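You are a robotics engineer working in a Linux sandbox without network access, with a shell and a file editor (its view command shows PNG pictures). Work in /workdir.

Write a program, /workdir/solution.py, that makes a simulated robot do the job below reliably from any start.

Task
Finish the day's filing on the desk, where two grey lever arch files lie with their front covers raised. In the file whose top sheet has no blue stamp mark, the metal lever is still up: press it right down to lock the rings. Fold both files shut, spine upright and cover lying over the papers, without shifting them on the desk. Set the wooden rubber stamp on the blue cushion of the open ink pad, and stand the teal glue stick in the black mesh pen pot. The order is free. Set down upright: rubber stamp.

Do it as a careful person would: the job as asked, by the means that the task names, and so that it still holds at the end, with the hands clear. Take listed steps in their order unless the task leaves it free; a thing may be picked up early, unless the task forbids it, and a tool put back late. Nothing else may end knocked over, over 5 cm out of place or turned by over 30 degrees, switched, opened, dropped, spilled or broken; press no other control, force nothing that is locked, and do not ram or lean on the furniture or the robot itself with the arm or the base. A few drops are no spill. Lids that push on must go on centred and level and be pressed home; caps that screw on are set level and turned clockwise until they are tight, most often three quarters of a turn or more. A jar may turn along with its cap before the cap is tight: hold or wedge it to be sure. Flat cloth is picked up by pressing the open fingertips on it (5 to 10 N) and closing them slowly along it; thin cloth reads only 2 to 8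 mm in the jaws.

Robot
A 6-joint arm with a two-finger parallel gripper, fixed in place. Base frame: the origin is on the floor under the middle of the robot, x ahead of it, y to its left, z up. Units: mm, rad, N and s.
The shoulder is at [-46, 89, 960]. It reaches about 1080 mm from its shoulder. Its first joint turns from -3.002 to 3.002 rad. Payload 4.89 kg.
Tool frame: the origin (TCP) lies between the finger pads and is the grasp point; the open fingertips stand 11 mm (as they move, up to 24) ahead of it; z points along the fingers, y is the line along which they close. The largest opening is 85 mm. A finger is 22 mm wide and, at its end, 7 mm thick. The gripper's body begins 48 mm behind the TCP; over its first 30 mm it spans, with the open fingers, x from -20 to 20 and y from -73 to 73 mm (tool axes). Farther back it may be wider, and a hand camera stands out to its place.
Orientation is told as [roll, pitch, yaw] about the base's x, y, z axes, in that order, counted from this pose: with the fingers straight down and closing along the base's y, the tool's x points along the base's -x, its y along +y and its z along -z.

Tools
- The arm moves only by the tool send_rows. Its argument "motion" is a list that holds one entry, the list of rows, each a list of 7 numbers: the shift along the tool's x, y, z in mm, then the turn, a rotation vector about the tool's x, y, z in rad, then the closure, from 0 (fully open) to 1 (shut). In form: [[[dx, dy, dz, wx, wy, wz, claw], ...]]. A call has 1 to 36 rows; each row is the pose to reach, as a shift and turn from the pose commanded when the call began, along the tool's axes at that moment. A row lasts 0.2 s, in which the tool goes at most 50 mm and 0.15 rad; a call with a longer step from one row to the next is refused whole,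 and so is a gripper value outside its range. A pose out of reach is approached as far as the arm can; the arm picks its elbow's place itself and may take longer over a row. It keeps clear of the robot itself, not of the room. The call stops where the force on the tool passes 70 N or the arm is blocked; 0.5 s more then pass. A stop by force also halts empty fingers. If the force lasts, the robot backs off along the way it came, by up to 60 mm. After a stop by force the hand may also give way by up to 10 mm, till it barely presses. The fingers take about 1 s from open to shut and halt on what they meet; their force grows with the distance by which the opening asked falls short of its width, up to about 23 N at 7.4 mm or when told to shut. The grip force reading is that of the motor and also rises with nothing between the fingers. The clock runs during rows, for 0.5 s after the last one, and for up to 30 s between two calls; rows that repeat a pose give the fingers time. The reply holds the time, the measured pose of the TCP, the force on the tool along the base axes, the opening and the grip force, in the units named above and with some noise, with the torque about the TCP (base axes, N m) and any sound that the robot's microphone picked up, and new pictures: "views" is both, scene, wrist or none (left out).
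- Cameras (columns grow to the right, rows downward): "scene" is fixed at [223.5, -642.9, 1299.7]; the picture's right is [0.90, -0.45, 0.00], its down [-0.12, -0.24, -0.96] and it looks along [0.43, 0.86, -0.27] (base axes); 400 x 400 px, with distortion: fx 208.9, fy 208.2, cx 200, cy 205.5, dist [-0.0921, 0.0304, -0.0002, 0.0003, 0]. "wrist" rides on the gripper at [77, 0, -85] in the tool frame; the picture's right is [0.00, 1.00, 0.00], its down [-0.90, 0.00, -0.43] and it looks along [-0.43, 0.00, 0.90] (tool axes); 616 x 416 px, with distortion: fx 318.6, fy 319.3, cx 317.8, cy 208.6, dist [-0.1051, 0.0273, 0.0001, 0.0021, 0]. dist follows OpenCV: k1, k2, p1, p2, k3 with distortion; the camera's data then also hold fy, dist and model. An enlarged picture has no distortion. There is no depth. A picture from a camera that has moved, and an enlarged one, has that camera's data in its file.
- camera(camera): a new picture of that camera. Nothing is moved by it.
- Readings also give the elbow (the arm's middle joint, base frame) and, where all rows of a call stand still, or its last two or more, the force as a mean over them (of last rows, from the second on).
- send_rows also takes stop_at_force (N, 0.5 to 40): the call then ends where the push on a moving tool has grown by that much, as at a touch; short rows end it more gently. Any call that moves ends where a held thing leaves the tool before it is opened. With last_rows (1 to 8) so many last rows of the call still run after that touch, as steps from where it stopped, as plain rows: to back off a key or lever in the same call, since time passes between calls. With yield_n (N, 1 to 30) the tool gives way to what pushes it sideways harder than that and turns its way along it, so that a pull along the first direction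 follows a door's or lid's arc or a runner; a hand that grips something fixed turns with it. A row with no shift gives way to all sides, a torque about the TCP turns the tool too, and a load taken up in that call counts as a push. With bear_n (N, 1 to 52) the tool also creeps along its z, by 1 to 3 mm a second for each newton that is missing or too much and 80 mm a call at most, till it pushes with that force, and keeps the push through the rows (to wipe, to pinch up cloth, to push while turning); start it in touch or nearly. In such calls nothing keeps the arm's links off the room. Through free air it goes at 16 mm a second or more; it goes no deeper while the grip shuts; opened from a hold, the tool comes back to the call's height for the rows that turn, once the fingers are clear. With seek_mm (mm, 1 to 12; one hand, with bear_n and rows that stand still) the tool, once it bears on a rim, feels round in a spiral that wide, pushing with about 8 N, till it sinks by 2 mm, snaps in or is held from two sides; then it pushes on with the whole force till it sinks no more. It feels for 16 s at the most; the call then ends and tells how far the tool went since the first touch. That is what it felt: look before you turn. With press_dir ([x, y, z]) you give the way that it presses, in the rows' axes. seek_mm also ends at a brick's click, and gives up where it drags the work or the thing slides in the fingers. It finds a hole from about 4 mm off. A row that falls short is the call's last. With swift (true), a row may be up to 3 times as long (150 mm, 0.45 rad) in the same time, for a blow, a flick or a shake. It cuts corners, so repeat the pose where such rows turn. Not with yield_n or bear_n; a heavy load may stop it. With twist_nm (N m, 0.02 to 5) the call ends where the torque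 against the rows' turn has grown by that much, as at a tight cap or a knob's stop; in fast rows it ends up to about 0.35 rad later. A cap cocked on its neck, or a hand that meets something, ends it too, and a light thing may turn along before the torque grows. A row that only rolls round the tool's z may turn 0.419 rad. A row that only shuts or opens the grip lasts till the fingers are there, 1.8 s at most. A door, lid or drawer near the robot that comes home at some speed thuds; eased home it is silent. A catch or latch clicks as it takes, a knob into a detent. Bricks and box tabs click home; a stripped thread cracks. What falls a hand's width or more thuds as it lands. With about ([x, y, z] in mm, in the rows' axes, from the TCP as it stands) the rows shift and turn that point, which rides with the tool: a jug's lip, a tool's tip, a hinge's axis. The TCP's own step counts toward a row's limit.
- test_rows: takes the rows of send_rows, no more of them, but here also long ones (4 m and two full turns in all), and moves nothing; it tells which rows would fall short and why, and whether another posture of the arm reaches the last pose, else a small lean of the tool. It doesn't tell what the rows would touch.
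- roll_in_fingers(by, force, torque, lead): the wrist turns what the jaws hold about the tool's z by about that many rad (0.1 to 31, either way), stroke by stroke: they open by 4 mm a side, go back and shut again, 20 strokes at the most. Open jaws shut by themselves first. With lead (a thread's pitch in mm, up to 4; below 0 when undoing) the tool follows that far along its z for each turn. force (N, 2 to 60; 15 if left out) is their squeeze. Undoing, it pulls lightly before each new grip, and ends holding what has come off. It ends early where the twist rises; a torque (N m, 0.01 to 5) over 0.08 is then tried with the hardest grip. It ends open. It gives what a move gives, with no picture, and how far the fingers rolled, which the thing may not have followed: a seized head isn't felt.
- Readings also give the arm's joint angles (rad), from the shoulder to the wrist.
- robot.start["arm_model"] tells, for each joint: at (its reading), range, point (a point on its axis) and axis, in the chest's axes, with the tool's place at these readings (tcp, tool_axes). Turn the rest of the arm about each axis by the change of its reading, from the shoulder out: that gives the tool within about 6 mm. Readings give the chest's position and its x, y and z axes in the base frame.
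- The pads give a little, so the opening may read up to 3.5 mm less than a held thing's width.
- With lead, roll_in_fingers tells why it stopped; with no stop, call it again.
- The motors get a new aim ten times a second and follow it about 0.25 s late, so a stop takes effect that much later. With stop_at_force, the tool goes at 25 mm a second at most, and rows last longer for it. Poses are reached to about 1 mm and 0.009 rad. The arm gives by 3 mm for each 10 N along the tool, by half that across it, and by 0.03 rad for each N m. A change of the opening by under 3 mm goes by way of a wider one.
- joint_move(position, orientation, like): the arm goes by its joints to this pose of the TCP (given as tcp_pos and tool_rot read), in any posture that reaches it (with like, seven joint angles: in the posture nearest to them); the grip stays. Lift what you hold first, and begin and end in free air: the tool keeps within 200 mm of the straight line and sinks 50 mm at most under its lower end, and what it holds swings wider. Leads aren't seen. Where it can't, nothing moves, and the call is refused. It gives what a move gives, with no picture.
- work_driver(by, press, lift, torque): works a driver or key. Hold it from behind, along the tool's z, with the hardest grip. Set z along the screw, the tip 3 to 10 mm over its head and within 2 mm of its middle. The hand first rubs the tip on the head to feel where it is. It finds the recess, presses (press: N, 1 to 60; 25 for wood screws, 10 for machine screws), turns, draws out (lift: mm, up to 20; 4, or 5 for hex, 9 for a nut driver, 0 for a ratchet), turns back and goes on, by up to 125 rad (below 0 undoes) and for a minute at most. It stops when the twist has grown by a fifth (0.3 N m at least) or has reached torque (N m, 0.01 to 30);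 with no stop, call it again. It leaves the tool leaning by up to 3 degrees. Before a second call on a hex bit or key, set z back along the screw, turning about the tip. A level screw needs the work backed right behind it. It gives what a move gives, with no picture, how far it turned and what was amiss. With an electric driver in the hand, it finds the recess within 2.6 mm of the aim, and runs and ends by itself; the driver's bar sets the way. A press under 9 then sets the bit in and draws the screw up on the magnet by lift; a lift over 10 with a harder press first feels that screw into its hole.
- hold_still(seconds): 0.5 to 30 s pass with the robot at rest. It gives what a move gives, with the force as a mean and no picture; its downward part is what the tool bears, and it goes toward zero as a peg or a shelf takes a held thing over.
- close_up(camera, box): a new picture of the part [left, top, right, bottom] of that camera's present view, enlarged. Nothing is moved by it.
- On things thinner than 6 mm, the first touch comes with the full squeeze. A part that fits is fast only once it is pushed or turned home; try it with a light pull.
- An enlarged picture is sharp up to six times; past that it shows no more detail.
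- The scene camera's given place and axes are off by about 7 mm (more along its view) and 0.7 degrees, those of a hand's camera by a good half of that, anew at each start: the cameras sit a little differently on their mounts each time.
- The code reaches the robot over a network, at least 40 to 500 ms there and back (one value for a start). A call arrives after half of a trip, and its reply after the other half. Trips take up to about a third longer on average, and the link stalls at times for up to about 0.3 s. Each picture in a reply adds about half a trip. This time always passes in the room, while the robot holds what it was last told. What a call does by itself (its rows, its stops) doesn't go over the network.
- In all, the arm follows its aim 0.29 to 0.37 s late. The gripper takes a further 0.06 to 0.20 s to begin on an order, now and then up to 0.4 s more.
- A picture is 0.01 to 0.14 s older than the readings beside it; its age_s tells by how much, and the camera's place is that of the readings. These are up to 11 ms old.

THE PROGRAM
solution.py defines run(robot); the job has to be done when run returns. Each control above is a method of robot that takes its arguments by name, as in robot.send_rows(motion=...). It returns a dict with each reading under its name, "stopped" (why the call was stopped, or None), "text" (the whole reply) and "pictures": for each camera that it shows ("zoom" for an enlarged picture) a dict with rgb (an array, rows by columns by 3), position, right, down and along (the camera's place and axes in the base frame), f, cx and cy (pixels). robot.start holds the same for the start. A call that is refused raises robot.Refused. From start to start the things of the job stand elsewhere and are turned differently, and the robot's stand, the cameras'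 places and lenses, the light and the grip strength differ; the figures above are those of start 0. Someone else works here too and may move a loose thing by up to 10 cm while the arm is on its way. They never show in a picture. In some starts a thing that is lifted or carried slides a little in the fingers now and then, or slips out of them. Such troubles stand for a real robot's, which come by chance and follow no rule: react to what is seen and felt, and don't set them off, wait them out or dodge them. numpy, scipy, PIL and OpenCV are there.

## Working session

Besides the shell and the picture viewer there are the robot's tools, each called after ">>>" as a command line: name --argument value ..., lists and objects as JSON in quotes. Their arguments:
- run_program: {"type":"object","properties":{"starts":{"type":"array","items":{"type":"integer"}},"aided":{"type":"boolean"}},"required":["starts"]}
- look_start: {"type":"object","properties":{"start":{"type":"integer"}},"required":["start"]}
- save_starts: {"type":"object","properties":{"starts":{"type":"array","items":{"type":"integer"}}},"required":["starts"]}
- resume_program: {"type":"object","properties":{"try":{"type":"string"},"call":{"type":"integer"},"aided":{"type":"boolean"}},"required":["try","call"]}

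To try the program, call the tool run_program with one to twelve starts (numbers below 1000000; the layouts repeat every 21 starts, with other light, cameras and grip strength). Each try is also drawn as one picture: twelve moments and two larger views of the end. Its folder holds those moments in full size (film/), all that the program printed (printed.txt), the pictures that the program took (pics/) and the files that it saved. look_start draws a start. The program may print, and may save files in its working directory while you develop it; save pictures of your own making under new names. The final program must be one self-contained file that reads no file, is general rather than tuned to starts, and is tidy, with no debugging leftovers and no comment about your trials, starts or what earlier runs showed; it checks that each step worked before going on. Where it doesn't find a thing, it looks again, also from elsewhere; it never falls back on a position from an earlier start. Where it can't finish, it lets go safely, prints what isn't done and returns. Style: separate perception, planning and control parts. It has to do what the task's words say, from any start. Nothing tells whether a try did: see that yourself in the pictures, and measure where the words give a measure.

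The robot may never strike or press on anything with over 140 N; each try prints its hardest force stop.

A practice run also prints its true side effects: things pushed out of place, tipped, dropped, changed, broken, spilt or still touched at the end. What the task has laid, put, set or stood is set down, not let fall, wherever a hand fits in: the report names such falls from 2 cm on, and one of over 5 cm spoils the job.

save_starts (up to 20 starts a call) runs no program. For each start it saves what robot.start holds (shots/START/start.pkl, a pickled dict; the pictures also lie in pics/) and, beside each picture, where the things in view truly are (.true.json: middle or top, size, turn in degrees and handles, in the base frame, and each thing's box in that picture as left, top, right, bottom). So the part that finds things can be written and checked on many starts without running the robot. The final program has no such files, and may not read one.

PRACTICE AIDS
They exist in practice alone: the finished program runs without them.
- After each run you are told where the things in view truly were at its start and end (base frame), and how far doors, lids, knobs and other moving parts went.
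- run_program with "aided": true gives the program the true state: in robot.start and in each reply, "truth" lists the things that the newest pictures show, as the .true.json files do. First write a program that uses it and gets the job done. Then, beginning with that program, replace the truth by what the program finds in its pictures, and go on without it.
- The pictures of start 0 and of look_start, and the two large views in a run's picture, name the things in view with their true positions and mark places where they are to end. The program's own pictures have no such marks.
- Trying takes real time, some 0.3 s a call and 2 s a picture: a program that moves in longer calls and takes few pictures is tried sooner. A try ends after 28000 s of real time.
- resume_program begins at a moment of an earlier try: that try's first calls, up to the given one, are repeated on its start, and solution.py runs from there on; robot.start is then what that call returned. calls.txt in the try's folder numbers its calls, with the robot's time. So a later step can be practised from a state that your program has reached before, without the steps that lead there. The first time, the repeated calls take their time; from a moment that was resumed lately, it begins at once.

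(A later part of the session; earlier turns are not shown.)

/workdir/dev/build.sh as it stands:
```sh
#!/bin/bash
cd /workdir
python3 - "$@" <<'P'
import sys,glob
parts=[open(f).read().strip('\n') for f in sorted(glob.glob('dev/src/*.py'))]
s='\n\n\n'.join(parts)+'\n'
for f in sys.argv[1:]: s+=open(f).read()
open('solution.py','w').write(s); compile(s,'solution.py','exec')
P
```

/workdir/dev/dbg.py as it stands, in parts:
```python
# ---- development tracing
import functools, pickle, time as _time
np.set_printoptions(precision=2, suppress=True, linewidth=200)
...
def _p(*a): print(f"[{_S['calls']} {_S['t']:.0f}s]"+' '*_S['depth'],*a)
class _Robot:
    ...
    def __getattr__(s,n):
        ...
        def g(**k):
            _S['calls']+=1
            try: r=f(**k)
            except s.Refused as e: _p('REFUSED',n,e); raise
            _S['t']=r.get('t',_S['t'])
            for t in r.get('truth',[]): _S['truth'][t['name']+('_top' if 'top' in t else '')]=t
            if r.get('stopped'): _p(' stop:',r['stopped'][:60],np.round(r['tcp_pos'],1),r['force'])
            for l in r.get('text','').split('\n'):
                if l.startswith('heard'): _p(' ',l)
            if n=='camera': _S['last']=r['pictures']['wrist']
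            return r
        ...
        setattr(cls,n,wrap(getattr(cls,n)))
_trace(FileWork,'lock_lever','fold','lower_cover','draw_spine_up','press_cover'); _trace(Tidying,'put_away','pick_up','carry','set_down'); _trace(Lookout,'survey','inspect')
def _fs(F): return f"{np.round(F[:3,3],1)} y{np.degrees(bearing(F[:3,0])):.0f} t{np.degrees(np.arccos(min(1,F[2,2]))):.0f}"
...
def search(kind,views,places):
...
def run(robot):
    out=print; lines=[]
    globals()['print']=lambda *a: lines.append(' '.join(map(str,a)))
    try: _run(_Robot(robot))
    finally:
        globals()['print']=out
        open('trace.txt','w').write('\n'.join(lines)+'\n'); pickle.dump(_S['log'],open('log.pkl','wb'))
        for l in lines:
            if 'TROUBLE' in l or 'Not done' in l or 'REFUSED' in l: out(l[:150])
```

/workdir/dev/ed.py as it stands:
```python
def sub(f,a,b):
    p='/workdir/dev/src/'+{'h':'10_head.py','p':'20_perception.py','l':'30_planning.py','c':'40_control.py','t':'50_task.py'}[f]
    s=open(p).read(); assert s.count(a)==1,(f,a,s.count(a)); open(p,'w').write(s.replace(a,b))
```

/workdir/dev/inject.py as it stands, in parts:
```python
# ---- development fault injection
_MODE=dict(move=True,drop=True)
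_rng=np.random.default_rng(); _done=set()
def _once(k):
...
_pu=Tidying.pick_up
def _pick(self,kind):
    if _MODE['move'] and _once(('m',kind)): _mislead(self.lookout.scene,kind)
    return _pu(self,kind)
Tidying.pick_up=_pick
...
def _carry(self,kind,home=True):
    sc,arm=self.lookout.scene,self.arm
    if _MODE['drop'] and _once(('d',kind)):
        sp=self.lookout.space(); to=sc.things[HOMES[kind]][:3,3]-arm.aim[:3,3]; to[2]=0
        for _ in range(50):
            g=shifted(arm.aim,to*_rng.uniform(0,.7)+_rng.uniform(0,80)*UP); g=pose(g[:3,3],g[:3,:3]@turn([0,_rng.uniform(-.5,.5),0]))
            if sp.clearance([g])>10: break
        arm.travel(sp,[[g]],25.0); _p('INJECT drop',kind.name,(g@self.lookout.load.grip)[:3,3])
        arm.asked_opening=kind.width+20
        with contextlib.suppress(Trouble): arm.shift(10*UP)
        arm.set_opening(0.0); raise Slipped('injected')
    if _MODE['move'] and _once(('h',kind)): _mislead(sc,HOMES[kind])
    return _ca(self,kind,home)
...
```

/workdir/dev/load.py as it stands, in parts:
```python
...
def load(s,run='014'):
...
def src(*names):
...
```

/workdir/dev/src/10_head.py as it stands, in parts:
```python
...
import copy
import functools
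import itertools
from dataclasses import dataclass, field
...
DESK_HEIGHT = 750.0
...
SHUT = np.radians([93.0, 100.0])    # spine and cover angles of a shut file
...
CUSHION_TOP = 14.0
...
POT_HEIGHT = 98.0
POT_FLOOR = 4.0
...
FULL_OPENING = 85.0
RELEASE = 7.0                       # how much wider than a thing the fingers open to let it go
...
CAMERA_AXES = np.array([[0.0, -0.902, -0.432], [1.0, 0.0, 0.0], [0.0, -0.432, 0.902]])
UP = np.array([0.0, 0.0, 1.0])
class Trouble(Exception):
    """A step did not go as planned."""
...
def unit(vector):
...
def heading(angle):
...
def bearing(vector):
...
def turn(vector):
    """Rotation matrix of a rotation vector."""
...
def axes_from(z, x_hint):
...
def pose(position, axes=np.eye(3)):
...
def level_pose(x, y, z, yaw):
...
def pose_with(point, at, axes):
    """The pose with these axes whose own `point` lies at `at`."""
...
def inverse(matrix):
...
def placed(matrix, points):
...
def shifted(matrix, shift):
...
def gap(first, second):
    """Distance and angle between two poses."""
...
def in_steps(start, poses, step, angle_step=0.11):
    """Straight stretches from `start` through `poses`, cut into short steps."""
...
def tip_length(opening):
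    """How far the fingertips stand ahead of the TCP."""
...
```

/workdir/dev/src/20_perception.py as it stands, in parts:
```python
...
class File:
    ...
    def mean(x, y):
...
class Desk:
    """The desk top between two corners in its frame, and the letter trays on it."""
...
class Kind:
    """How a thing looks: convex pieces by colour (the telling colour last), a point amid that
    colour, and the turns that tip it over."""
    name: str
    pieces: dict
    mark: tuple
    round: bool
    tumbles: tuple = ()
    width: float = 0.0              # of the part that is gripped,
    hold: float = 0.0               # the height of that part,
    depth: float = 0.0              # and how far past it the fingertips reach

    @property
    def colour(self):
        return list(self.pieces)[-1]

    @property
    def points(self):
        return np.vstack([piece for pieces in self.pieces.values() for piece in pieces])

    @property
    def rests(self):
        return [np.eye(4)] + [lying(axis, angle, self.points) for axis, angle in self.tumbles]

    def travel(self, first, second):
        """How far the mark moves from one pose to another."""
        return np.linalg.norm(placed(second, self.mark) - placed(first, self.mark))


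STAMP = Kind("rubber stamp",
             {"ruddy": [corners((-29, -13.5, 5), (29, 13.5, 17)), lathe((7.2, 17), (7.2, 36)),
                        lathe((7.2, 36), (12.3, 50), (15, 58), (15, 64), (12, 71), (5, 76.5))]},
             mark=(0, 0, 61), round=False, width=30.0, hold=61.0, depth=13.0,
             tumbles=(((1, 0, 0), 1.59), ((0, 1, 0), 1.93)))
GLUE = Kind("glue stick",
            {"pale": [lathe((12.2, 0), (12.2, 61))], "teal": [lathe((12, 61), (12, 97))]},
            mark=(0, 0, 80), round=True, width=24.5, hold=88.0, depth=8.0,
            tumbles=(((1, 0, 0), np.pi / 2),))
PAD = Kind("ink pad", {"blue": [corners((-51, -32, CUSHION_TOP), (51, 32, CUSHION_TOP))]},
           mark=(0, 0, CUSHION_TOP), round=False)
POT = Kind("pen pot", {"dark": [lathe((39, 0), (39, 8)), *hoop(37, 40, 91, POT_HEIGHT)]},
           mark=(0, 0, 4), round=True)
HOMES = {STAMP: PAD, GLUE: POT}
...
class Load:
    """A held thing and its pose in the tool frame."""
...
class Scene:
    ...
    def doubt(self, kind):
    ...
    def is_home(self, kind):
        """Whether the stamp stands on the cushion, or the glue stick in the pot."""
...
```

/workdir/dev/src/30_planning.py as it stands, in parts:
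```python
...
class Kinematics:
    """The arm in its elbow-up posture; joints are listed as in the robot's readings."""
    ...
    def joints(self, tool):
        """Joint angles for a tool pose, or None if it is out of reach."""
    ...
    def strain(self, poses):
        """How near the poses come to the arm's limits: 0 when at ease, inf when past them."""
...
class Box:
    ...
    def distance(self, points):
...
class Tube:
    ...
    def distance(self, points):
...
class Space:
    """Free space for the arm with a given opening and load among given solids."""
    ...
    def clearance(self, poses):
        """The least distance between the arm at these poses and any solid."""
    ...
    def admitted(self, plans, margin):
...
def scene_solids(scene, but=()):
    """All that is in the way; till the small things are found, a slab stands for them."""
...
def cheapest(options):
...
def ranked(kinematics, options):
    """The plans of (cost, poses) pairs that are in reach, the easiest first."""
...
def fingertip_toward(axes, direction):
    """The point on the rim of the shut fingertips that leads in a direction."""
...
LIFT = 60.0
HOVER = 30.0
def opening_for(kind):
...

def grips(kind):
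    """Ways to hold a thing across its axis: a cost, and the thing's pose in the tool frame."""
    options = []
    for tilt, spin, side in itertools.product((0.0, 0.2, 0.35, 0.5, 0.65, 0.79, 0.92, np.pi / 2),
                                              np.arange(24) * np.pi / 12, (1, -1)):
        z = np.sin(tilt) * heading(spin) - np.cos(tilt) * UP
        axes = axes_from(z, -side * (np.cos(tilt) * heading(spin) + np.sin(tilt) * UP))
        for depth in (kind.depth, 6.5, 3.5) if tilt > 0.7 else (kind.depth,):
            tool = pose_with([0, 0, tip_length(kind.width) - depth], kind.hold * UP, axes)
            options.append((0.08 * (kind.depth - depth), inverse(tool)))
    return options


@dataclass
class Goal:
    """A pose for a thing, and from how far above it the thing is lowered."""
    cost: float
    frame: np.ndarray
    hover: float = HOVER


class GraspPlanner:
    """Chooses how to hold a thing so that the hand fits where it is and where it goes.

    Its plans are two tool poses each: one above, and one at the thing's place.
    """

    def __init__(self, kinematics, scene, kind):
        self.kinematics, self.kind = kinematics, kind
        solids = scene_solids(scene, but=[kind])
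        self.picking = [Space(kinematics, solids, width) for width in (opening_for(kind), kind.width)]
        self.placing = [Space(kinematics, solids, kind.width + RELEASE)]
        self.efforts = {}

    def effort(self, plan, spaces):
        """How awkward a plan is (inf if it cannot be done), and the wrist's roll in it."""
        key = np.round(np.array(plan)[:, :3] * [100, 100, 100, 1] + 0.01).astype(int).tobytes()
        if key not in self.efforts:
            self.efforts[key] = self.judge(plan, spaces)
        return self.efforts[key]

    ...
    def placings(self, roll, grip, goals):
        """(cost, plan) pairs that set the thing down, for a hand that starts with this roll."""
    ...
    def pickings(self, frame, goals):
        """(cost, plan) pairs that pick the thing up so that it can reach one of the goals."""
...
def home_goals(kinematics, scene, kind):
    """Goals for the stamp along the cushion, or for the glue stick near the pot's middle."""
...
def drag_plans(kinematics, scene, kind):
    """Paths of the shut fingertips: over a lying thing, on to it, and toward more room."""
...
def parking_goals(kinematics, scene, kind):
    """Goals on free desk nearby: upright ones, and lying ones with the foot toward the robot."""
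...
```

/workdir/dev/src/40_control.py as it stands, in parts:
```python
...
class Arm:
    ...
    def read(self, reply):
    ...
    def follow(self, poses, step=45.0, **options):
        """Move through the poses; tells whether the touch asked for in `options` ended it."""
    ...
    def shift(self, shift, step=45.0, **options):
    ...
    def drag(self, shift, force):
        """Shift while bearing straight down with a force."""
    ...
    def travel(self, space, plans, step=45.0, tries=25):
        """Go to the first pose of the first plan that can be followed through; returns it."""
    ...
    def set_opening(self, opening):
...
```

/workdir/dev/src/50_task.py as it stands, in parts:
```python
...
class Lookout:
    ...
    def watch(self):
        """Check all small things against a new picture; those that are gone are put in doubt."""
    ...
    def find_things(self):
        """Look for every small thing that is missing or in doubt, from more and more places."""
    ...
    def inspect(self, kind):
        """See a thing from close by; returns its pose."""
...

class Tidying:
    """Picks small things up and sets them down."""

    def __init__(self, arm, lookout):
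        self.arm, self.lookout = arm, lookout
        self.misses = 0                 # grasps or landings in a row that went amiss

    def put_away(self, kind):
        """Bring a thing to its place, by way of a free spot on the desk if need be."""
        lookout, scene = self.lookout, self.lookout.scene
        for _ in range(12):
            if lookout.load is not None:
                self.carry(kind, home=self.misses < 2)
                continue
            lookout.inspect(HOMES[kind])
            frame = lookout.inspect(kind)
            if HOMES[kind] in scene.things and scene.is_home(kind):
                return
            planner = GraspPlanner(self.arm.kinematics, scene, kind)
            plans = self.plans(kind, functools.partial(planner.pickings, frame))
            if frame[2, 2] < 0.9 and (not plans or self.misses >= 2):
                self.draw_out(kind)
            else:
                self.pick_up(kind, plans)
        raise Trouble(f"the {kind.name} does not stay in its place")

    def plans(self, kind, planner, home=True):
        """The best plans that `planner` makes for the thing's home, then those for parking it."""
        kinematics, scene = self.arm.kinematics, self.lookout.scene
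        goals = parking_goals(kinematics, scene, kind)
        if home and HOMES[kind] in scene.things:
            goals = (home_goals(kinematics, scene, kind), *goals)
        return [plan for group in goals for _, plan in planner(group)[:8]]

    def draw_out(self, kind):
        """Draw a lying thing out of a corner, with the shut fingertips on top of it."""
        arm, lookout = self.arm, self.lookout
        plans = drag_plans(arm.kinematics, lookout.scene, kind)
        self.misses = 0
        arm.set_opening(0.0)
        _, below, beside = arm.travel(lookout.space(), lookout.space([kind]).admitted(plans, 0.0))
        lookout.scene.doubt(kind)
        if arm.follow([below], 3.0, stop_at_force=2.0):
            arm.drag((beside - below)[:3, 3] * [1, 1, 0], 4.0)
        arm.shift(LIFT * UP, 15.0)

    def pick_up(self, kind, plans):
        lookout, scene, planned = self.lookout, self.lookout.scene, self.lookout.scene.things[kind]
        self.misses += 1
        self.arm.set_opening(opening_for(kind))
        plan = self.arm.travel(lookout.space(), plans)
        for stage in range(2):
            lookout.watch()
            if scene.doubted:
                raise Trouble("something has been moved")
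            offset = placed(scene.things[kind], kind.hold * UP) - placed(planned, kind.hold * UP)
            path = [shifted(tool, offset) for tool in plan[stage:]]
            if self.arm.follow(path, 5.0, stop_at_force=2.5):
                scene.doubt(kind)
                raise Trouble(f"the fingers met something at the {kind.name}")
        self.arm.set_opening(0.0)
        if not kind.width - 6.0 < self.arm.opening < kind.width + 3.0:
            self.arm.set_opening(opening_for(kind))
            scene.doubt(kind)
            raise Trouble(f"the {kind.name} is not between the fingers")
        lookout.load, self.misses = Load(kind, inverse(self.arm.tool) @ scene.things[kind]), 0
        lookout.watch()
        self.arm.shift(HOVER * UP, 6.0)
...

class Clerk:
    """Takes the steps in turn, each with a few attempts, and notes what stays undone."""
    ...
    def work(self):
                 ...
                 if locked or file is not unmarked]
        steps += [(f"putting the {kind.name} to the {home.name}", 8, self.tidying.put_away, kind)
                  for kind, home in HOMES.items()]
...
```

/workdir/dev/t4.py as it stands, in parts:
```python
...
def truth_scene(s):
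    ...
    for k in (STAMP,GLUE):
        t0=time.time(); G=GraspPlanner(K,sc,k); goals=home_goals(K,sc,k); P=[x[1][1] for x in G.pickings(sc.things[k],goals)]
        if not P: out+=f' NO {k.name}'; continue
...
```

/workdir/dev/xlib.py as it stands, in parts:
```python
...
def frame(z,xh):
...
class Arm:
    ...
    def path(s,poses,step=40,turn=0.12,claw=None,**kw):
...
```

```bash
cd /workdir/dev; python3 - <<'E'
from ed import sub
sub('t','planner(group)[:8]','planner(group)[:12]')
sub('c','tries=25','tries=36')
E
cat > t18.py <<'E'
import sys,time,json,collections; sys.path.insert(0,'/workdir/dev')
from load import *
src('10_head.py','20_perception.py','30_planning.py')
from t4 import truth_scene
np.set_printoptions(precision=2,suppress=True,linewidth=200)
def build(s):
    st=pickle.load(open(f'/workdir/shots/{s}/start.pkl','rb')); K=Kinematics(st); t=truth_scene(s)
    an=bearing(t['bill file spine']['axis']); D=level_pose(0,0,750,an)
    files=[File(pose(t[n+' file spine']['pivot'],turn(an*UP)),*SHUT) for n in ('voucher','bill')]
    u,v,_=placed(inverse(D),files[0].frame[:3,3])
    sc=Scene(Desk(D,np.array([u-255,v-400]),np.array([u+580,v+800]),[(np.array([u+210,v+440]),np.array([u+590,v+800]))]),files)
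    for k,n in ((PAD,'ink pad_top'),(POT,'pen pot'),(STAMP,'rubber stamp'),(GLUE,'glue stick')):
        c=t[n].get('centre',t[n].get('top')); sc.things[k]=level_pose(c[0],c[1],750,np.radians(t[n]['yaw']))
    c=np.array(t['ink pad']['centre']) if 'ink pad' in t else None
    if c is not None and placed(inverse(sc.things[PAD]),c)[1]<0: sc.things[PAD]=sc.things[PAD]@level_pose(0,0,0,np.pi)
    return K,sc
if __name__=='__main__':
  rng=np.random.default_rng(int(sys.argv[1])); C=collections.Counter(); T=[]
  for s in range(int(sys.argv[1])%2,20,2):
    try: K,sc=build(s)
    except KeyError: continue
    for k in (STAMP,GLUE):
      start=sc.things[k]
      for n in range(int(sys.argv[2])):
        sol=scene_solids(sc,but=[k])[1:]
        while True:
            p=start[:3,3]+rng.uniform(0,1)*(sc.things[HOMES[k]][:3,3]-start[:3,3])+rng.normal(0,50,3)*[1,1,0]
            F=level_pose(*p,rng.uniform(0,6.28))@k.rests[1]; d=min(x.distance(placed(F,k.points)).min() for x in sol)
            if d>0 and np.linalg.norm(placed(F,k.mark)[:2]-sc.things[POT][:2,3])>45 and (n%2 or d<4): break
        sc.things[k]=F; hist=''
        for step in range(7):
            t0=time.time(); G=GraspPlanner(K,sc,k); groups=(home_goals(K,sc,k),*parking_goals(K,sc,k)); P=[G.pickings(sc.things[k],g) for g in groups]; T.append(time.time()-t0)
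            i=next((i for i in range(3) if P[i]),None)
            if i is None:
                D=list(Space(K,scene_solids(sc,but=[k]),0).admitted(drag_plans(K,sc,k),0))
                if not D: hist+='X'; break
                hist+='d'; sc.things[k]=shifted(sc.things[k],(D[0][2]-D[0][1])[:3,3]*[.6,.6,0]); continue
            tool=P[i][0][1][1]; grip=inverse(tool)@sc.things[k]; hist+='HUF'[i]
            if i==0: break
            sc.things[k]=G.placings(K.joints(tool)[6],grip,groups[i])[0][1][1]@grip
        C[k.name[:4],'tight' if n%2==0 else 'any',hist]+=1
        if hist[-1]!='H': print(s,k.name,hist,F[:3,3],F[:3,2],d)
      sc.things[k]=start if k is GLUE else sc.things[PAD]@level_pose(0,0,14,0)
  for x in sorted(C.items()): print(x)
  print(np.mean(T),np.max(T))
E
export OMP_NUM_THREADS=1 OPENBLAS_NUM_THREADS=1; time (python3 t18.py 0 4 > /tmp/a.txt & python3 t18.py 1 4 > /tmp/b.txt; wait); cat /tmp/a.txt /tmp/b.txt
```

```text
0 glue stick X [895.96 504.26 762.2 ] [-0.75  0.66  0.  ] 3.525491540356029
0 glue stick dFFFFFF [822.2  440.48 762.2 ] [-0.04  1.    0.  ] 36.01724553987991
0 glue stick X [833.42 454.06 762.2 ] [0.44 0.9  0.  ] 1.260001299693485
0 glue stick FFFFFFF [830.37 499.01 762.2 ] [-0.82  0.58  0.  ] 28.91644668086343
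2 glue stick X [1061.84  267.05  762.2 ] [ 0.51 -0.86  0.  ] 1.8526013473596734
4 rubber stamp FFFFFFF [757.03 -38.81 766.23] [ 0.49 -0.87 -0.02] 0.8732891964032419
4 glue stick X [1011.92  170.17  762.2 ] [0.65 0.76 0.  ] 39.15010333045612
6 rubber stamp FFFFFFF [ 489.9  -565.36  766.23] [ 0.64 -0.77 -0.02] 8.551492670122556
6 rubber stamp FFFFFFF [ 408.29 -625.15  766.23] [ 0.68  0.73 -0.02] 48.975420882741645
6 glue stick X [ 722.14 -585.72  762.2 ] [0.98 0.18 0.  ] 0.43534789934800244
6 glue stick FFFFFFF [ 540.02 -526.78  762.2 ] [ 0.11 -0.99  0.  ] 0.12166904293164293
8 rubber stamp ddddddd [629.57 488.5  766.23] [ 0.63  0.78 -0.02] 2.864344188348543
8 glue stick X [631.26 774.84 762.2 ] [-0.21  0.98  0.  ] 0.40082699724673887
10 rubber stamp FFFFFFF [443.77 501.93 766.23] [-0.17  0.99 -0.02] 4.017562088608617
10 rubber stamp dddddFF [512.84 373.12 766.23] [-0.07 -1.   -0.02] 2.762723111987495
10 glue stick dFFFFFF [520.52 594.4  762.2 ] [0.38 0.93 0.  ] 1.2569890846673815
10 glue stick ddddddF [479.17 562.52 762.2 ] [0.76 0.65 0.  ] 0.14456414002613371
10 glue stick dFFFFFF [519.51 545.88 762.2 ] [ 0.55 -0.84  0.  ] 1.6880670786139973
10 glue stick FFFFFFF [542.64 457.23 762.2 ] [-0.62  0.79  0.  ] 36.6286537356966
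12 rubber stamp ddddddd [ 657.87 -121.93  766.23] [-0.96 -0.26 -0.02] 0.4718141585059872
12 glue stick ddddddd [638.94  76.07 762.2 ] [-0.6  0.8  0. ] 3.645877714927842
14 glue stick ddddddd [966.25 226.97 762.2 ] [0.48 0.88 0.  ] 3.401251810398847
14 glue stick X [900.92 277.25 762.2 ] [0.58 0.82 0.  ] 2.0941856777634484
18 rubber stamp ddddFFF [ 685.25 -503.25  766.23] [ 0.99  0.12 -0.02] 22.957877048736187
(('glue', 'any', 'FFFFFFF'), 2)
(('glue', 'any', 'FFFH'), 2)
(('glue', 'any', 'FFH'), 1)
(('glue', 'any', 'FH'), 2)
(('glue', 'any', 'H'), 7)
(('glue', 'any', 'X'), 2)
(('glue', 'any', 'dFFFFFF'), 1)
(('glue', 'any', 'dFH'), 1)
(('glue', 'any', 'ddddFFH'), 1)
(('glue', 'any', 'ddddddF'), 1)
(('glue', 'tight', 'FFFFFFF'), 1)
(('glue', 'tight', 'FFFH'), 1)
(('glue', 'tight', 'H'), 2)
(('glue', 'tight', 'X'), 5)
(('glue', 'tight', 'dFFFFFF'), 2)
(('glue', 'tight', 'dFFFH'), 2)
(('glue', 'tight', 'dFH'), 1)
(('glue', 'tight', 'ddFFH'), 1)
(('glue', 'tight', 'ddFH'), 1)
(('glue', 'tight', 'ddH'), 1)
(('glue', 'tight', 'dddFH'), 1)
(('glue', 'tight', 'ddddddd'), 2)
(('rubb', 'any', 'FFFFFFF'), 3)
(('rubb', 'any', 'FH'), 3)
(('rubb', 'any', 'H'), 9)
(('rubb', 'any', 'dFFH'), 1)
(('rubb', 'any', 'dH'), 1)
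(('rubb', 'any', 'ddddFFF'), 1)
(('rubb', 'any', 'dddddFH'), 2)
(('rubb', 'tight', 'FFFFFFF'), 1)
(('rubb', 'tight', 'FFH'), 1)
(('rubb', 'tight', 'FH'), 2)
(('rubb', 'tight', 'H'), 7)
(('rubb', 'tight', 'dFFFH'), 1)
(('rubb', 'tight', 'ddFH'), 3)
(('rubb', 'tight', 'ddH'), 2)
(('rubb', 'tight', 'dddddFF'), 1)
(('rubb', 'tight', 'ddddddd'), 2)
0.1439823987788724 0.46668100357055664
1 rubber stamp X [ 853.58 -480.38  766.23] [ 0.55 -0.84 -0.02] 1.6534790724484623
1 glue stick X [ 839.04 -505.55  762.2 ] [ 0.76 -0.65  0.  ] 3.085274913512791
3 rubber stamp FFFFFFF [492.58 687.65 766.23] [ 0.4   0.92 -0.02] 38.17052756332534
3 glue stick X [620.81 795.51 762.2 ] [0.71 0.7  0.  ] 3.2796384692776854
5 rubber stamp FFFFFFF [ 639.42 -580.58  766.23] [ 0.81 -0.59 -0.02] 28.181906769263165
9 glue stick dddFFFF [ 551.51 -311.17  762.2 ] [ 0.97 -0.26  0.  ] 1.5946187086312875
9 glue stick dddFFFF [ 611.76 -350.95  762.2 ] [-0.41  0.91  0.  ] 0.5810236957791517
9 glue stick ddFFFFF [ 527.4  -347.51  762.2 ] [ 0.95 -0.32  0.  ] 0.06565260621794522
11 glue stick X [ 824.87 -721.68  762.2 ] [0.47 0.88 0.  ] 2.775293422167927
11 glue stick FFFFFFF [ 735.57 -534.41  762.2 ] [-0.82  0.58  0.  ] 24.9970174481287
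11 glue stick X [ 761.13 -565.26  762.2 ] [ 0.14 -0.99  0.  ] 2.5636021926810457
13 glue stick ddddFFF [459.14 681.3  762.2 ] [-0.92  0.39  0.  ] 1.4508121327978927
13 glue stick dddFFFF [356.55 700.85 762.2 ] [ 0.79 -0.61  0.  ] 13.55429209676581
15 glue stick ddddddd [ 560.47 -539.08  762.2 ] [ 0.97 -0.26  0.  ] 3.807016714478081
19 glue stick X [672.67 738.52 762.2 ] [0.7  0.72 0.  ] 35.99630690035107
19 glue stick dX [533.14 722.79 762.2 ] [0.99 0.17 0.  ] 2.8395956670900375
19 glue stick X [562.77 744.56 762.2 ] [ 0.91 -0.42  0.  ] 15.580900137682423
(('glue', 'any', 'FFFFFFF'), 1)
(('glue', 'any', 'FFH'), 2)
(('glue', 'any', 'FH'), 1)
(('glue', 'any', 'H'), 9)
(('glue', 'any', 'X'), 2)
(('glue', 'any', 'dFFFH'), 1)
(('glue', 'any', 'ddFFFFF'), 1)
(('glue', 'any', 'ddH'), 1)
(('glue', 'any', 'dddFFFF'), 2)
(('glue', 'tight', 'H'), 6)
(('glue', 'tight', 'X'), 4)
(('glue', 'tight', 'dX'), 1)
(('glue', 'tight', 'ddFFH'), 1)
(('glue', 'tight', 'ddH'), 1)
(('glue', 'tight', 'dddFFFF'), 1)
(('glue', 'tight', 'dddFFH'), 1)
(('glue', 'tight', 'dddH'), 2)
(('glue', 'tight', 'ddddFFF'), 1)
(('glue', 'tight', 'dddddH'), 1)
(('glue', 'tight', 'ddddddd'), 1)
(('rubb', 'any', 'FFFFFFF'), 2)
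(('rubb', 'any', 'FFFH'), 2)
(('rubb', 'any', 'FFH'), 1)
(('rubb', 'any', 'FH'), 1)
(('rubb', 'any', 'H'), 12)
(('rubb', 'any', 'dFH'), 1)
(('rubb', 'any', 'ddddFFH'), 1)
(('rubb', 'tight', 'FFFH'), 1)
(('rubb', 'tight', 'FH'), 1)
(('rubb', 'tight', 'H'), 9)
(('rubb', 'tight', 'X'), 1)
(('rubb', 'tight', 'dFFH'), 2)
(('rubb', 'tight', 'dH'), 2)
(('rubb', 'tight', 'ddH'), 3)
(('rubb', 'tight', 'dddFH'), 1)
0.1599795979578138 0.41968250274658203
real	0m42.784s
user	1m18.622s
sys	0m0.304s
```

```bash
cd /workdir/dev; python3 - <<'E'
from ed import sub
import re
p='/workdir/dev/src/30_planning.py'; s=open(p).read()
a=s.index('def grips(kind):')
new='''def grips(kind):
    """Ways to hold a thing across its axis: a cost, and the thing's pose in the tool frame."""
    options = []
    for tilt, spin, side in itertools.product((0.0, 0.2, 0.35, 0.5, 0.65, 0.79, 0.92, np.pi / 2),
                                              np.arange(24) * np.pi / 12, (1, -1)):
        z = np.sin(tilt) * heading(spin) - np.cos(tilt) * UP
        axes = axes_from(z, -side * (np.cos(tilt) * heading(spin) + np.sin(tilt) * UP))
        depths = (kind.depth, 6.5, 3.5) if tilt > 0.7 else (kind.depth,)
        holds = (kind.hold, *kind.lower_holds) if tilt > 0.7 else (kind.hold,)
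        for depth, hold in itertools.product(depths, holds):
            tool = pose_with([0, 0, tip_length(kind.width) - depth], hold * UP, axes)
            options.append((0.08 * (kind.depth - depth) + 0.01 * (kind.hold - hold), inverse(tool)))
    return options


@dataclass
class Goal:
    """A pose for a thing, and from how far above it the thing is lowered."""
    cost: float
    frame: np.ndarray
    hover: float = HOVER


def home_goals(kinematics, scene, kind):
    """Goals for the stamp along the cushion, or for the glue stick near the pot's middle."""
    home = scene.things[HOMES[kind]]
    if kind is STAMP:
        return [Goal(3 * abs(askew), home @ level_pose(0, 0, CUSHION_TOP, flip + askew))
                for flip in (0, np.pi) for askew in (0, np.pi / 12, -np.pi / 12)]
    outward = heading(bearing(home[:3, 3] - kinematics.base))
    return [Goal(0.01 * offset, shifted(home, offset * outward) @ level_pose(0, 0, POT_FLOOR, yaw),
                 POT_HEIGHT + 12.0)
            for offset in (0.0, 7.0) for yaw in np.arange(24) * np.pi / 12]


def roominess(kinematics, scene, kind, places):
    """A score for places on the desk: clear of other things and of the edge, and in easy reach."""
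    solids = scene_solids(scene, but=[kind])[1:]
    free = np.min([solid.distance(places + 10.0 * UP) for solid in solids], axis=0)
    from_edge = placed(inverse(scene.desk.frame), places)[:, 0] - scene.desk.low[0]
    reach = np.linalg.norm((places - kinematics.base)[:, :2], axis=1)
    return (np.minimum(free, 90.0) + np.minimum(free, 15.0) + np.minimum(from_edge, 90.0)
            - ((reach - 620.0) / 30.0) ** 2)


class GraspPlanner:
    """Chooses how to hold a thing so that the hand fits where it is and where it goes.

    Its plans are two tool poses each: one above, and one at the thing's place.
    """

    def __init__(self, kinematics, scene, kind):
        self.kinematics, self.scene, self.kind = kinematics, scene, kind
        solids = scene_solids(scene, but=[kind])
        self.picking = [Space(kinematics, solids, width)
                        for width in (opening_for(kind), kind.width)]
        self.placing = [Space(kinematics, solids, kind.width + RELEASE)]
        self.grips, self.efforts = grips(kind), {}

    def pick_plans(self):
        return self.first_served(
            lambda goals: self.pickings(self.scene.things[self.kind], goals), True)

    def place_plans(self, roll, grip, home):
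        return self.first_served(lambda goals: self.placings(roll, grip, goals), home)

    def first_served(self, planner, home):
        """The plans for the most wanted goals that `planner` can serve."""
        return [plan for _, plan in next(filter(None, map(planner, self.goals(home))), [])]

    def goals(self, home):
        """Groups of goals: at home, upright on free desk, lying there ready to be stood up."""
        kind, places = self.kind, self.scene.places(PAD)[::7]
        if home and HOMES[kind] in self.scene.things:
            yield home_goals(self.kinematics, self.scene, kind)
        scores = roominess(self.kinematics, self.scene, kind, places)
        for _ in range(3):
            spot = places[scores.argmax()]
            scores[np.linalg.norm(places - spot, axis=1) < 60.0] = -np.inf
            frames = [level_pose(*spot, yaw) for yaw in np.arange(24) * np.pi / 12]
            upright = [Goal(0.0, frame) for frame in frames]
            yield upright
            flat = [frame @ shifted(rest, placed(rest, kind.mark) * [-0.7, -0.7, 0])
                    for rest in kind.rests[1:] for frame in frames]
            yield [Goal(cost, frame) for frame in flat
                   for cost, _ in self.pickings(frame, upright[::2])[:1]]

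    def pickings(self, frame, goals):
        """(cost, plan) pairs that pick the thing up so that it can reach one of the goals."""
        options = []
        for cost, grip in self.grips:
            if not self.hangs_well(frame[2, :3] @ grip[:3, :3].T):
                continue
            tool = frame @ inverse(grip)
            plan = [shifted(tool, LIFT * UP), tool]
            effort, roll = self.effort(plan, self.picking)
            if effort < np.inf:
                options += [(cost + effort + more, plan)
                            for more, _ in self.placings(roll, grip, goals)[:1]]
        return cheapest(options)

    def placings(self, roll, grip, goals):
        """(cost, plan) pairs that set the thing down, for a hand that starts with this roll."""
        release, options = inverse(grip), []
        for goal in goals:
            tool = goal.frame @ release
            if self.hangs_well(tool[2, :3]):
                plan = [shifted(tool, goal.hover * UP), tool]
                effort, last_roll = self.effort(plan, self.placing)
                options.append((goal.cost + effort + 0.25 * abs(last_roll - roll), plan))
        return cheapest(options)

    @staticmethod
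    def hangs_well(up):
        """Whether a hand with this upward direction points down enough and closes level."""
        return up[2] < -0.5 and abs(up[1]) < 0.1

    def effort(self, plan, spaces):
        """How awkward a plan is (inf if it cannot be done), and the wrist's roll in it."""
        key = np.round(np.array(plan)[:, :3] * [100, 100, 100, 1] + 0.01).astype(int).tobytes()
        if key not in self.efforts:
            self.efforts[key] = self.judge(plan, spaces)
        return self.efforts[key]

    def judge(self, plan, spaces):
        tool, room = plan[-1], min(space.clearance(plan) for space in spaces)
        if room < 1.0:
            return np.inf, 0.0
        roll = self.kinematics.joints(tool)[6]
        tilt = np.arccos(min(-tool[2, 2], 1.0))
        flat_view = max(0.0, np.arccos(-tool[2, :3] @ CAMERA_AXES[:, 2]) - 0.7)
        return (self.kinematics.strain(plan) + tilt + 2.0 * flat_view + 0.05 * abs(roll)
                + 0.06 * max(0.0, 15.0 - room)), roll


def drag_plans(kinematics, scene, kind):
    """Paths of the shut fingers that draw a lying thing toward more room.

    They go down behind it and rake it along, or, where they do not fit there, on top of it.
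    """
    spot = np.append(placed(scene.things[kind], kind.hold * UP)[:2], DESK_HEIGHT)
    top = placed(scene.things[kind], kind.hold * UP)[2] + kind.width / 2 - DESK_HEIGHT
    ways = np.array([heading(angle) for angle in np.arange(12) * np.pi / 6])
    scores = sum(roominess(kinematics, scene, kind, spot + far * ways) for far in (15, 35, 60))
    whole, around = (Space(kinematics, scene_solids(scene, but), 0.0) for but in ([], [kind]))
    outward = heading(bearing(spot - kinematics.base))
    strokes = [(-30.0, 4.0, 50.0, whole), (-45.0, 4.0, 50.0, whole),
               (0.0, top - 5.0, 18.0, around), (5.0, top - 5.0, 23.0, around)]
    for way, (first, height, last, space) in itertools.product(ways[np.argsort(-scores)[:2]], strokes):
        options = []
        for back, out, spin in itertools.product((0.0, 0.2, 0.5), (0.0, 0.3, 0.6, 1.0),
                                                 np.arange(4) * np.pi / 2):
            axes = axes_from(out * outward - back * way - UP, turn(spin * UP) @ way)
            start, end = (pose_with(fingertip_toward(axes, -UP), spot + far * way + height * UP, axes)
                          for far in (first, last))
            options.append((back + out + 0.3 * abs(np.sin(spin)),
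                            [shifted(start, LIFT * UP), start, end]))
        for plan in ranked(kinematics, options):
            if space.clearance(plan[:2]) > 1.0 and around.clearance(plan[2:]) > 1.0:
                yield plan
'''
open(p,'w').write(s[:a]+new)
sub('p','''    depth: float = 0.0              # and how far past it the fingertips reach
''','''    depth: float = 0.0              # and how far past it the fingertips reach
    lower_holds: tuple = ()         # other heights at which it is as wide
''')
sub('p','''            tumbles=(((1, 0, 0), np.pi / 2),))''','''            lower_holds=(55.0, 15.0), tumbles=(((1, 0, 0), np.pi / 2),))''')
s=open('t18.py').read()
a=s.index("            t0=time.time()"); b=s.index("        C[k.name")
s=s[:a]+'''            t0=time.time(); G=GraspPlanner(K,sc,k); P=G.pick_plans(); T.append(time.time()-t0)
            if not P:
                D=next(drag_plans(K,sc,k),None)
                if not D: hist+='X'; break
                d=(D[2]-D[1])[:3,3]; rake=np.linalg.norm(d)>30; hist+='r' if rake else 'd'; d=unit(d)*(55 if rake else 11)
                sc.things[k]=shifted(sc.things[k],d); continue
            tool=P[0][1]; grip=inverse(tool)@sc.things[k]; Q=G.place_plans(K.joints(tool)[6],grip,True)
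            if not Q: hist+='Y'; break
            sc.things[k]=Q[0][1]@grip
            if sc.is_home(k): hist+='H'; break
            hist+='U' if sc.things[k][2,2]>.9 else 'F'
'''+s[b:]
s=s.replace("range(7)","range(10)").replace("C[k.name[:4],'tight' if n%2==0 else 'any',hist]","C[k.name[:4],hist]").replace("for x in sorted(C.items()): print(x)","print(*[f'{a}:{b}={c}' for (a,b),c in sorted(C.items())])").replace(",F[:3,2],d)",",F[:3,2],np.linalg.norm(F[:2,3]-K.base[:2]).round())")
open('t18.py','w').write(s)
E
export OMP_NUM_THREADS=1 OPENBLAS_NUM_THREADS=1; time (python3 t18.py 0 4 > /tmp/a.txt & python3 t18.py 1 4 > /tmp/b.txt; wait); cat /tmp/a.txt /tmp/b.txt
```

```text
2 glue stick X [1061.84  267.05  762.2 ] [ 0.51 -0.86  0.  ] 1037.0
14 glue stick X [900.92 277.25 762.2 ] [0.58 0.82 0.  ] 885.0
glue:FH=10 glue:H=9 glue:UH=6 glue:X=2 glue:dFH=3 glue:ddFH=2 glue:dddFH=1 glue:dddH=1 glue:dddddrFH=1 glue:dddrFH=1 glue:dddrrFH=1 glue:rFH=1 glue:rUH=1 glue:rrFH=1 rubb:FH=10 rubb:H=16 rubb:dH=1 rubb:ddFH=3 rubb:ddH=2 rubb:dddddFH=1 rubb:ddddrH=1 rubb:drH=1 rubb:drrFH=1 rubb:rFH=1 rubb:rH=1 rubb:rdFH=1 rubb:rrrH=1
1.9891175244983874 5.821590900421143
3 glue stick dddddddddd [620.81 795.51 762.2 ] [0.71 0.7  0.  ] 973.0
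glue:FH=10 glue:H=15 glue:UH=3 glue:dFH=3 glue:dddUH=1 glue:dddddFH=1 glue:dddddddddd=1 glue:dddddrFH=1 glue:dddrFH=1 glue:dddrrH=1 glue:ddrH=1 glue:rFH=1 glue:rH=1 rubb:FH=8 rubb:H=21 rubb:dFH=3 rubb:dH=2 rubb:ddFH=2 rubb:ddH=1 rubb:ddddFH=1 rubb:drrrrFH=1 rubb:rFH=1
2.034086713630162 5.903554201126099
real	6m28.683s
user	12m33.975s
sys	0m0.543s
```

```bash
cd /workdir/dev; python3 - <<'E'
from ed import sub
sub('l','''            if space.clearance(plan[:2]) > 1.0 and around.clearance(plan[2:]) > 1.0:
''','''            stroke = in_steps(plan[1], plan[2:], 15.0)
            if space.clearance(plan[:2]) > 1.0 and around.clearance(stroke) > 1.0:
''')
p='/workdir/dev/src/50_task.py'; s=open(p).read()
a=s.index('class Tidying:'); b=s.index('class Clerk:')
new='''class Tidying:
    """Picks small things up and sets them down."""

    def __init__(self, arm, lookout):
        self.arm, self.lookout = arm, lookout
        self.misses = 0                 # grasps or landings in a row that went amiss

    def put_away(self, kind):
        """Bring a thing to its place, by way of a free spot on the desk if need be."""
        lookout, scene = self.lookout, self.lookout.scene
        for _ in range(15):
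            if lookout.load is not None:
                self.carry(kind, home=self.misses < 2)
                continue
            lookout.inspect(HOMES[kind])
            upright = lookout.inspect(kind)[2, 2] > 0.9
            if HOMES[kind] in scene.things and scene.is_home(kind):
                return
            plans = GraspPlanner(self.arm.kinematics, scene, kind).pick_plans()
            if upright or (plans and self.misses < 2):
                self.pick_up(kind, plans)
            else:
                self.draw_out(kind)
        raise Trouble(f"the {kind.name} does not stay in its place")

    def draw_out(self, kind):
        """Draw a lying thing out of a corner where the fingers cannot close on it."""
        arm, lookout = self.arm, self.lookout
        self.misses = 0
        arm.set_opening(0.0)
        _, start, end = arm.travel(lookout.space(), drag_plans(arm.kinematics, lookout.scene, kind))
        stroke = (end - start)[:3, 3]
        lookout.scene.doubt(kind)
        if arm.follow([start], 3.0, stop_at_force=2.0):
            arm.drag(18.0 * unit(stroke), 4.0)
        else:
            arm.shift(stroke, 4.0, stop_at_force=4.0)
        arm.follow([shifted(arm.aim, LIFT * UP - 10.0 * unit(stroke))], 15.0)

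    def pick_up(self, kind, plans):
        lookout, scene = self.lookout, self.lookout.scene
        planned = placed(scene.things[kind], kind.hold * UP)
        self.misses += 1
        self.arm.set_opening(opening_for(kind))
        plan = self.arm.travel(lookout.space(), plans)
        for stage in range(2):
            lookout.watch()
            if scene.doubted:
                raise Trouble("something has been moved")
            offset = placed(scene.things[kind], kind.hold * UP) - planned
            path = [shifted(tool, offset) for tool in plan[stage:]]
            if self.arm.follow(path, 5.0, stop_at_force=2.5):
                scene.doubt(kind)
                raise Trouble(f"the fingers met something at the {kind.name}")
        self.arm.set_opening(0.0)
        if not kind.width - 6.0 < self.arm.opening < kind.width + 3.0:
            self.arm.set_opening(opening_for(kind))
            scene.doubt(kind)
            raise Trouble(f"the {kind.name} is not between the fingers")
        lookout.load, self.misses = Load(kind, inverse(self.arm.tool) @ scene.things[kind]), 0
        lookout.watch()
        self.arm.shift(HOVER * UP, 6.0)

    def carry(self, kind, home):
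        """Take the held thing over its goal, correct for what a look shows, and set it down."""
        arm, lookout = self.arm, self.lookout
        self.misses += 1
        for looks in range(6):
            lookout.find_things()
            plans = GraspPlanner(arm.kinematics, lookout.scene, kind).place_plans(
                arm.angles[6], lookout.load.grip, home)
            arrived = [plan for plan in plans if np.less(gap(plan[0], arm.aim), (6, 0.06)).all()]
            if looks and arrived:
                return self.set_down(kind, *arrived[0])
            arm.travel(lookout.space(), plans, 25.0)
            lookout.watch()
        raise Trouble(f"the {kind.name} could not be brought over its place")

    def set_down(self, kind, above, tool):
        lookout = self.lookout
        self.arm.follow([above], 5.0)
        if self.arm.follow([shifted(tool, 15.0 * UP)], 5.0, stop_at_force=2.5):
            self.arm.follow([above], 15.0)
            raise Trouble(f"the {kind.name} met something on its way down")
        if not self.arm.follow([shifted(tool, -12.0 * UP)], 1.5, stop_at_force=2.0):
            self.arm.follow([above], 15.0)
            raise Trouble(f"the {kind.name} found nothing to stand on")
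        lookout.scene.things[kind] = tool @ lookout.load.grip
        lookout.load, self.misses = None, 0
        self.arm.set_opening(kind.width + RELEASE)
        self.arm.shift(LIFT * UP, 10.0)
        self.arm.set_opening(FULL_OPENING)


'''
open(p,'w').write(s[:a]+new+s[b:])
sub('h','import functools\n','')
sub('c','tries=36','tries=25')
s=open('t4.py').read()
s=s.replace("goals=home_goals(K,sc,k); P=[x[1][1] for x in G.pickings(sc.things[k],goals)]","goals=home_goals(K,sc,k); P=[x[1] for x in G.pick_plans()]")
open('t4.py','w').write(s)
E
export OMP_NUM_THREADS=1; python3 t4.py | cut -c1-190
```

```text
| rubb n490 tilt 0.00 cam0.0 q7 -0.6>0.7 q4 1.70>1.32 room 45>45.7 0.9s | glue n255 tilt 0.50 cam0.5 q7 2.7>2.7 q4 1.48>0.66 room 31>5.8 1.5s 0
| rubb n475 tilt 0.00 cam0.0 q7 0.1>-0.3 q4 1.68>0.72 room 52>45.7 0.8s | glue n259 tilt 0.92 cam0.8 q7 2.5>2.7 q4 2.12>0.53 room 78>2.3 2.0s 1
| rubb n275 tilt 0.00 cam0.0 q7 -0.7>0.4 q4 1.74>1.13 room 23>45.7 0.8s | glue n299 tilt 0.79 cam0.7 q7 2.5>2.6 q4 2.33>0.66 room 64>4.2 2.0s 2
| rubb n259 tilt 0.00 cam0.0 q7 -1.1>-0.1 q4 1.71>0.82 room 23>45.7 0.7s | glue n359 tilt 0.65 cam0.6 q7 2.5>2.6 q4 2.08>0.74 room 79>5.2 2.1s 3
| rubb n491 tilt 0.00 cam0.0 q7 0.1>-0.0 q4 1.75>1.14 room 44>45.7 0.8s | glue n365 tilt 0.65 cam0.6 q7 2.5>2.6 q4 2.14>0.75 room 60>5.2 2.0s 4
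| rubb n197 tilt 0.50 cam0.5 q7 1.9>2.6 q4 2.02>0.70 room 47>43.2 0.6s | glue n483 tilt 0.00 cam0.0 q7 0.0>0.1 q4 1.67>1.13 room 48>6.6 2.5s 5
| rubb n325 tilt 0.00 cam0.0 q7 -0.6>0.8 q4 1.73>1.26 room 34>27.4 0.8s | glue n429 tilt 0.35 cam0.3 q7 2.4>2.6 q4 1.83>0.68 room 53>6.4 2.1s 6
| rubb n493 tilt 0.00 cam0.0 q7 -0.1>0.2 q4 1.61>1.26 room 48>45.7 0.8s | glue n334 tilt 0.50 cam0.5 q7 2.7>2.8 q4 1.82>0.70 room 40>5.8 1.8s 7
| rubb n452 tilt 0.00 cam0.0 q7 0.0>0.2 q4 1.75>0.96 room 52>45.7 0.8s | glue n284 tilt 0.50 cam0.5 q7 2.6>2.7 q4 1.59>0.66 room 31>5.8 1.5s 8
| rubb n273 tilt 0.35 cam0.3 q7 0.5>2.3 q4 1.57>0.70 room 22>43.7 0.7s | glue n482 tilt 0.00 cam0.0 q7 -0.0>-0.1 q4 1.97>1.28 room 83>6.6 2.6s 9
| rubb n325 tilt 0.00 cam0.0 q7 -0.0>0.1 q4 1.81>1.24 room 23>40.7 0.8s | glue n457 tilt 0.00 cam0.0 q7 0.2>0.1 q4 1.61>1.04 room 63>6.6 2.3s 10
| rubb n461 tilt 0.00 cam0.0 q7 -0.1>0.6 q4 1.64>1.01 room 52>45.7 0.8s | glue n206 tilt 0.65 cam0.6 q7 2.6>2.7 q4 1.56>0.69 room 63>5.2 1.3s 11
| rubb n207 tilt 0.50 cam0.5 q7 -2.5>-2.3 q4 2.20>0.61 room 17>38.5 0.7s | glue n464 tilt 0.00 cam0.0 q7 0.0>0.0 q4 1.95>1.94 room 60>6.6 2.8s 12
| rubb n397 tilt 0.00 cam0.0 q7 -0.1>1.3 q4 1.56>1.20 room 52>45.7 0.9s | glue n352 tilt 0.00 cam0.0 q7 0.1>0.1 q4 1.19>0.73 room 20>6.6 1.9s 13
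| rubb n469 tilt 0.00 cam0.0 q7 -0.5>0.2 q4 1.75>0.74 room 52>45.7 0.9s | glue n395 tilt 0.50 cam0.5 q7 2.7>2.6 q4 1.97>0.76 room 80>5.8 2.0s 14
| rubb n251 tilt 0.50 cam0.5 q7 1.3>2.7 q4 1.67>0.72 room 49>43.2 0.7s | glue n485 tilt 0.00 cam0.0 q7 -0.0>0.1 q4 1.63>0.99 room 35>6.6 2.4s 15
| rubb n452 tilt 0.00 cam0.0 q7 -0.2>-0.0 q4 1.96>1.59 room 52>45.7 0.9s | glue n473 tilt 0.00 cam0.0 q7 -0.0>-0.1 q4 2.12>0.65 room 83>6.6 2.3s 16
| rubb n441 tilt 0.00 cam0.0 q7 -0.0>0.7 q4 1.77>1.14 room 35>45.7 0.9s | glue n455 tilt 0.20 cam-0.2 q7 -0.1>-0.0 q4 1.98>0.56 room 82>6.5 2.2s 17
| rubb n302 tilt 0.50 cam0.5 q7 -1.9>-2.6 q4 1.88>0.66 room 49>43.2 0.7s | glue n478 tilt 0.00 cam0.0 q7 0.1>0.0 q4 1.73>1.08 room 62>6.6 2.6s 18
| rubb n350 tilt 0.00 cam0.0 q7 -1.0>0.1 q4 1.75>1.05 room 30>45.7 0.8s | glue n356 tilt 0.65 cam0.6 q7 2.5>2.6 q4 2.20>0.63 room 79>5.2 2.1s 19
```

```bash
cd /workdir/dev; python3 - <<'E'
from ed import sub
sub('t','{home.name}", 8, self.tidying.put_away, kind)','{home.name}", 10, self.tidying.put_away, kind)')
s=open('inject.py').read()
s=s.replace("_MODE=dict(move=True,drop=True)","_MODE=dict(move=False,drop=True)")
s=s.replace("def _pick(self,kind):","def _pick(self,kind,plans):").replace("return _pu(self,kind)","return _pu(self,kind,plans)")
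s=s.replace("_once(('d',kind)):","(_once(('d',kind)) or _once(('d2',kind))):").replace("to*_rng.uniform(0,.7)+_rng.uniform(0,80)*UP","to*_rng.uniform(0,.9)+_rng.uniform(0,90)*UP")
open('inject.py','w').write(s)
s=open('dbg.py').read()
s=s.replace("'put_away','pick_up','carry','set_down')","'put_away','pick_up','carry','set_down','draw_out')")
s=s.replace("if 'TROUBLE' in l or 'Not done' in l or 'REFUSED' in l: out(l[:150])","if (re.search('TROUBLE (put_away|fold|lock_lever|survey)',l) and 'injected' not in l) or 'Not done' in l or 'REFUSED' in l or 'draw_out' in l: out(l[:110])")
s=s.replace("import functools, pickle,","import re, functools, pickle,")
s=s.replace("            if n=='camera':","            if n=='test_rows' and 'fall short' in r['text']: _p(' test:',r['text'][-150:])\n            if n=='camera':")
open('dbg.py','w').write(s)
E
./build.sh dev/dbg.py dev/inject.py
```

```text
(no output)
```

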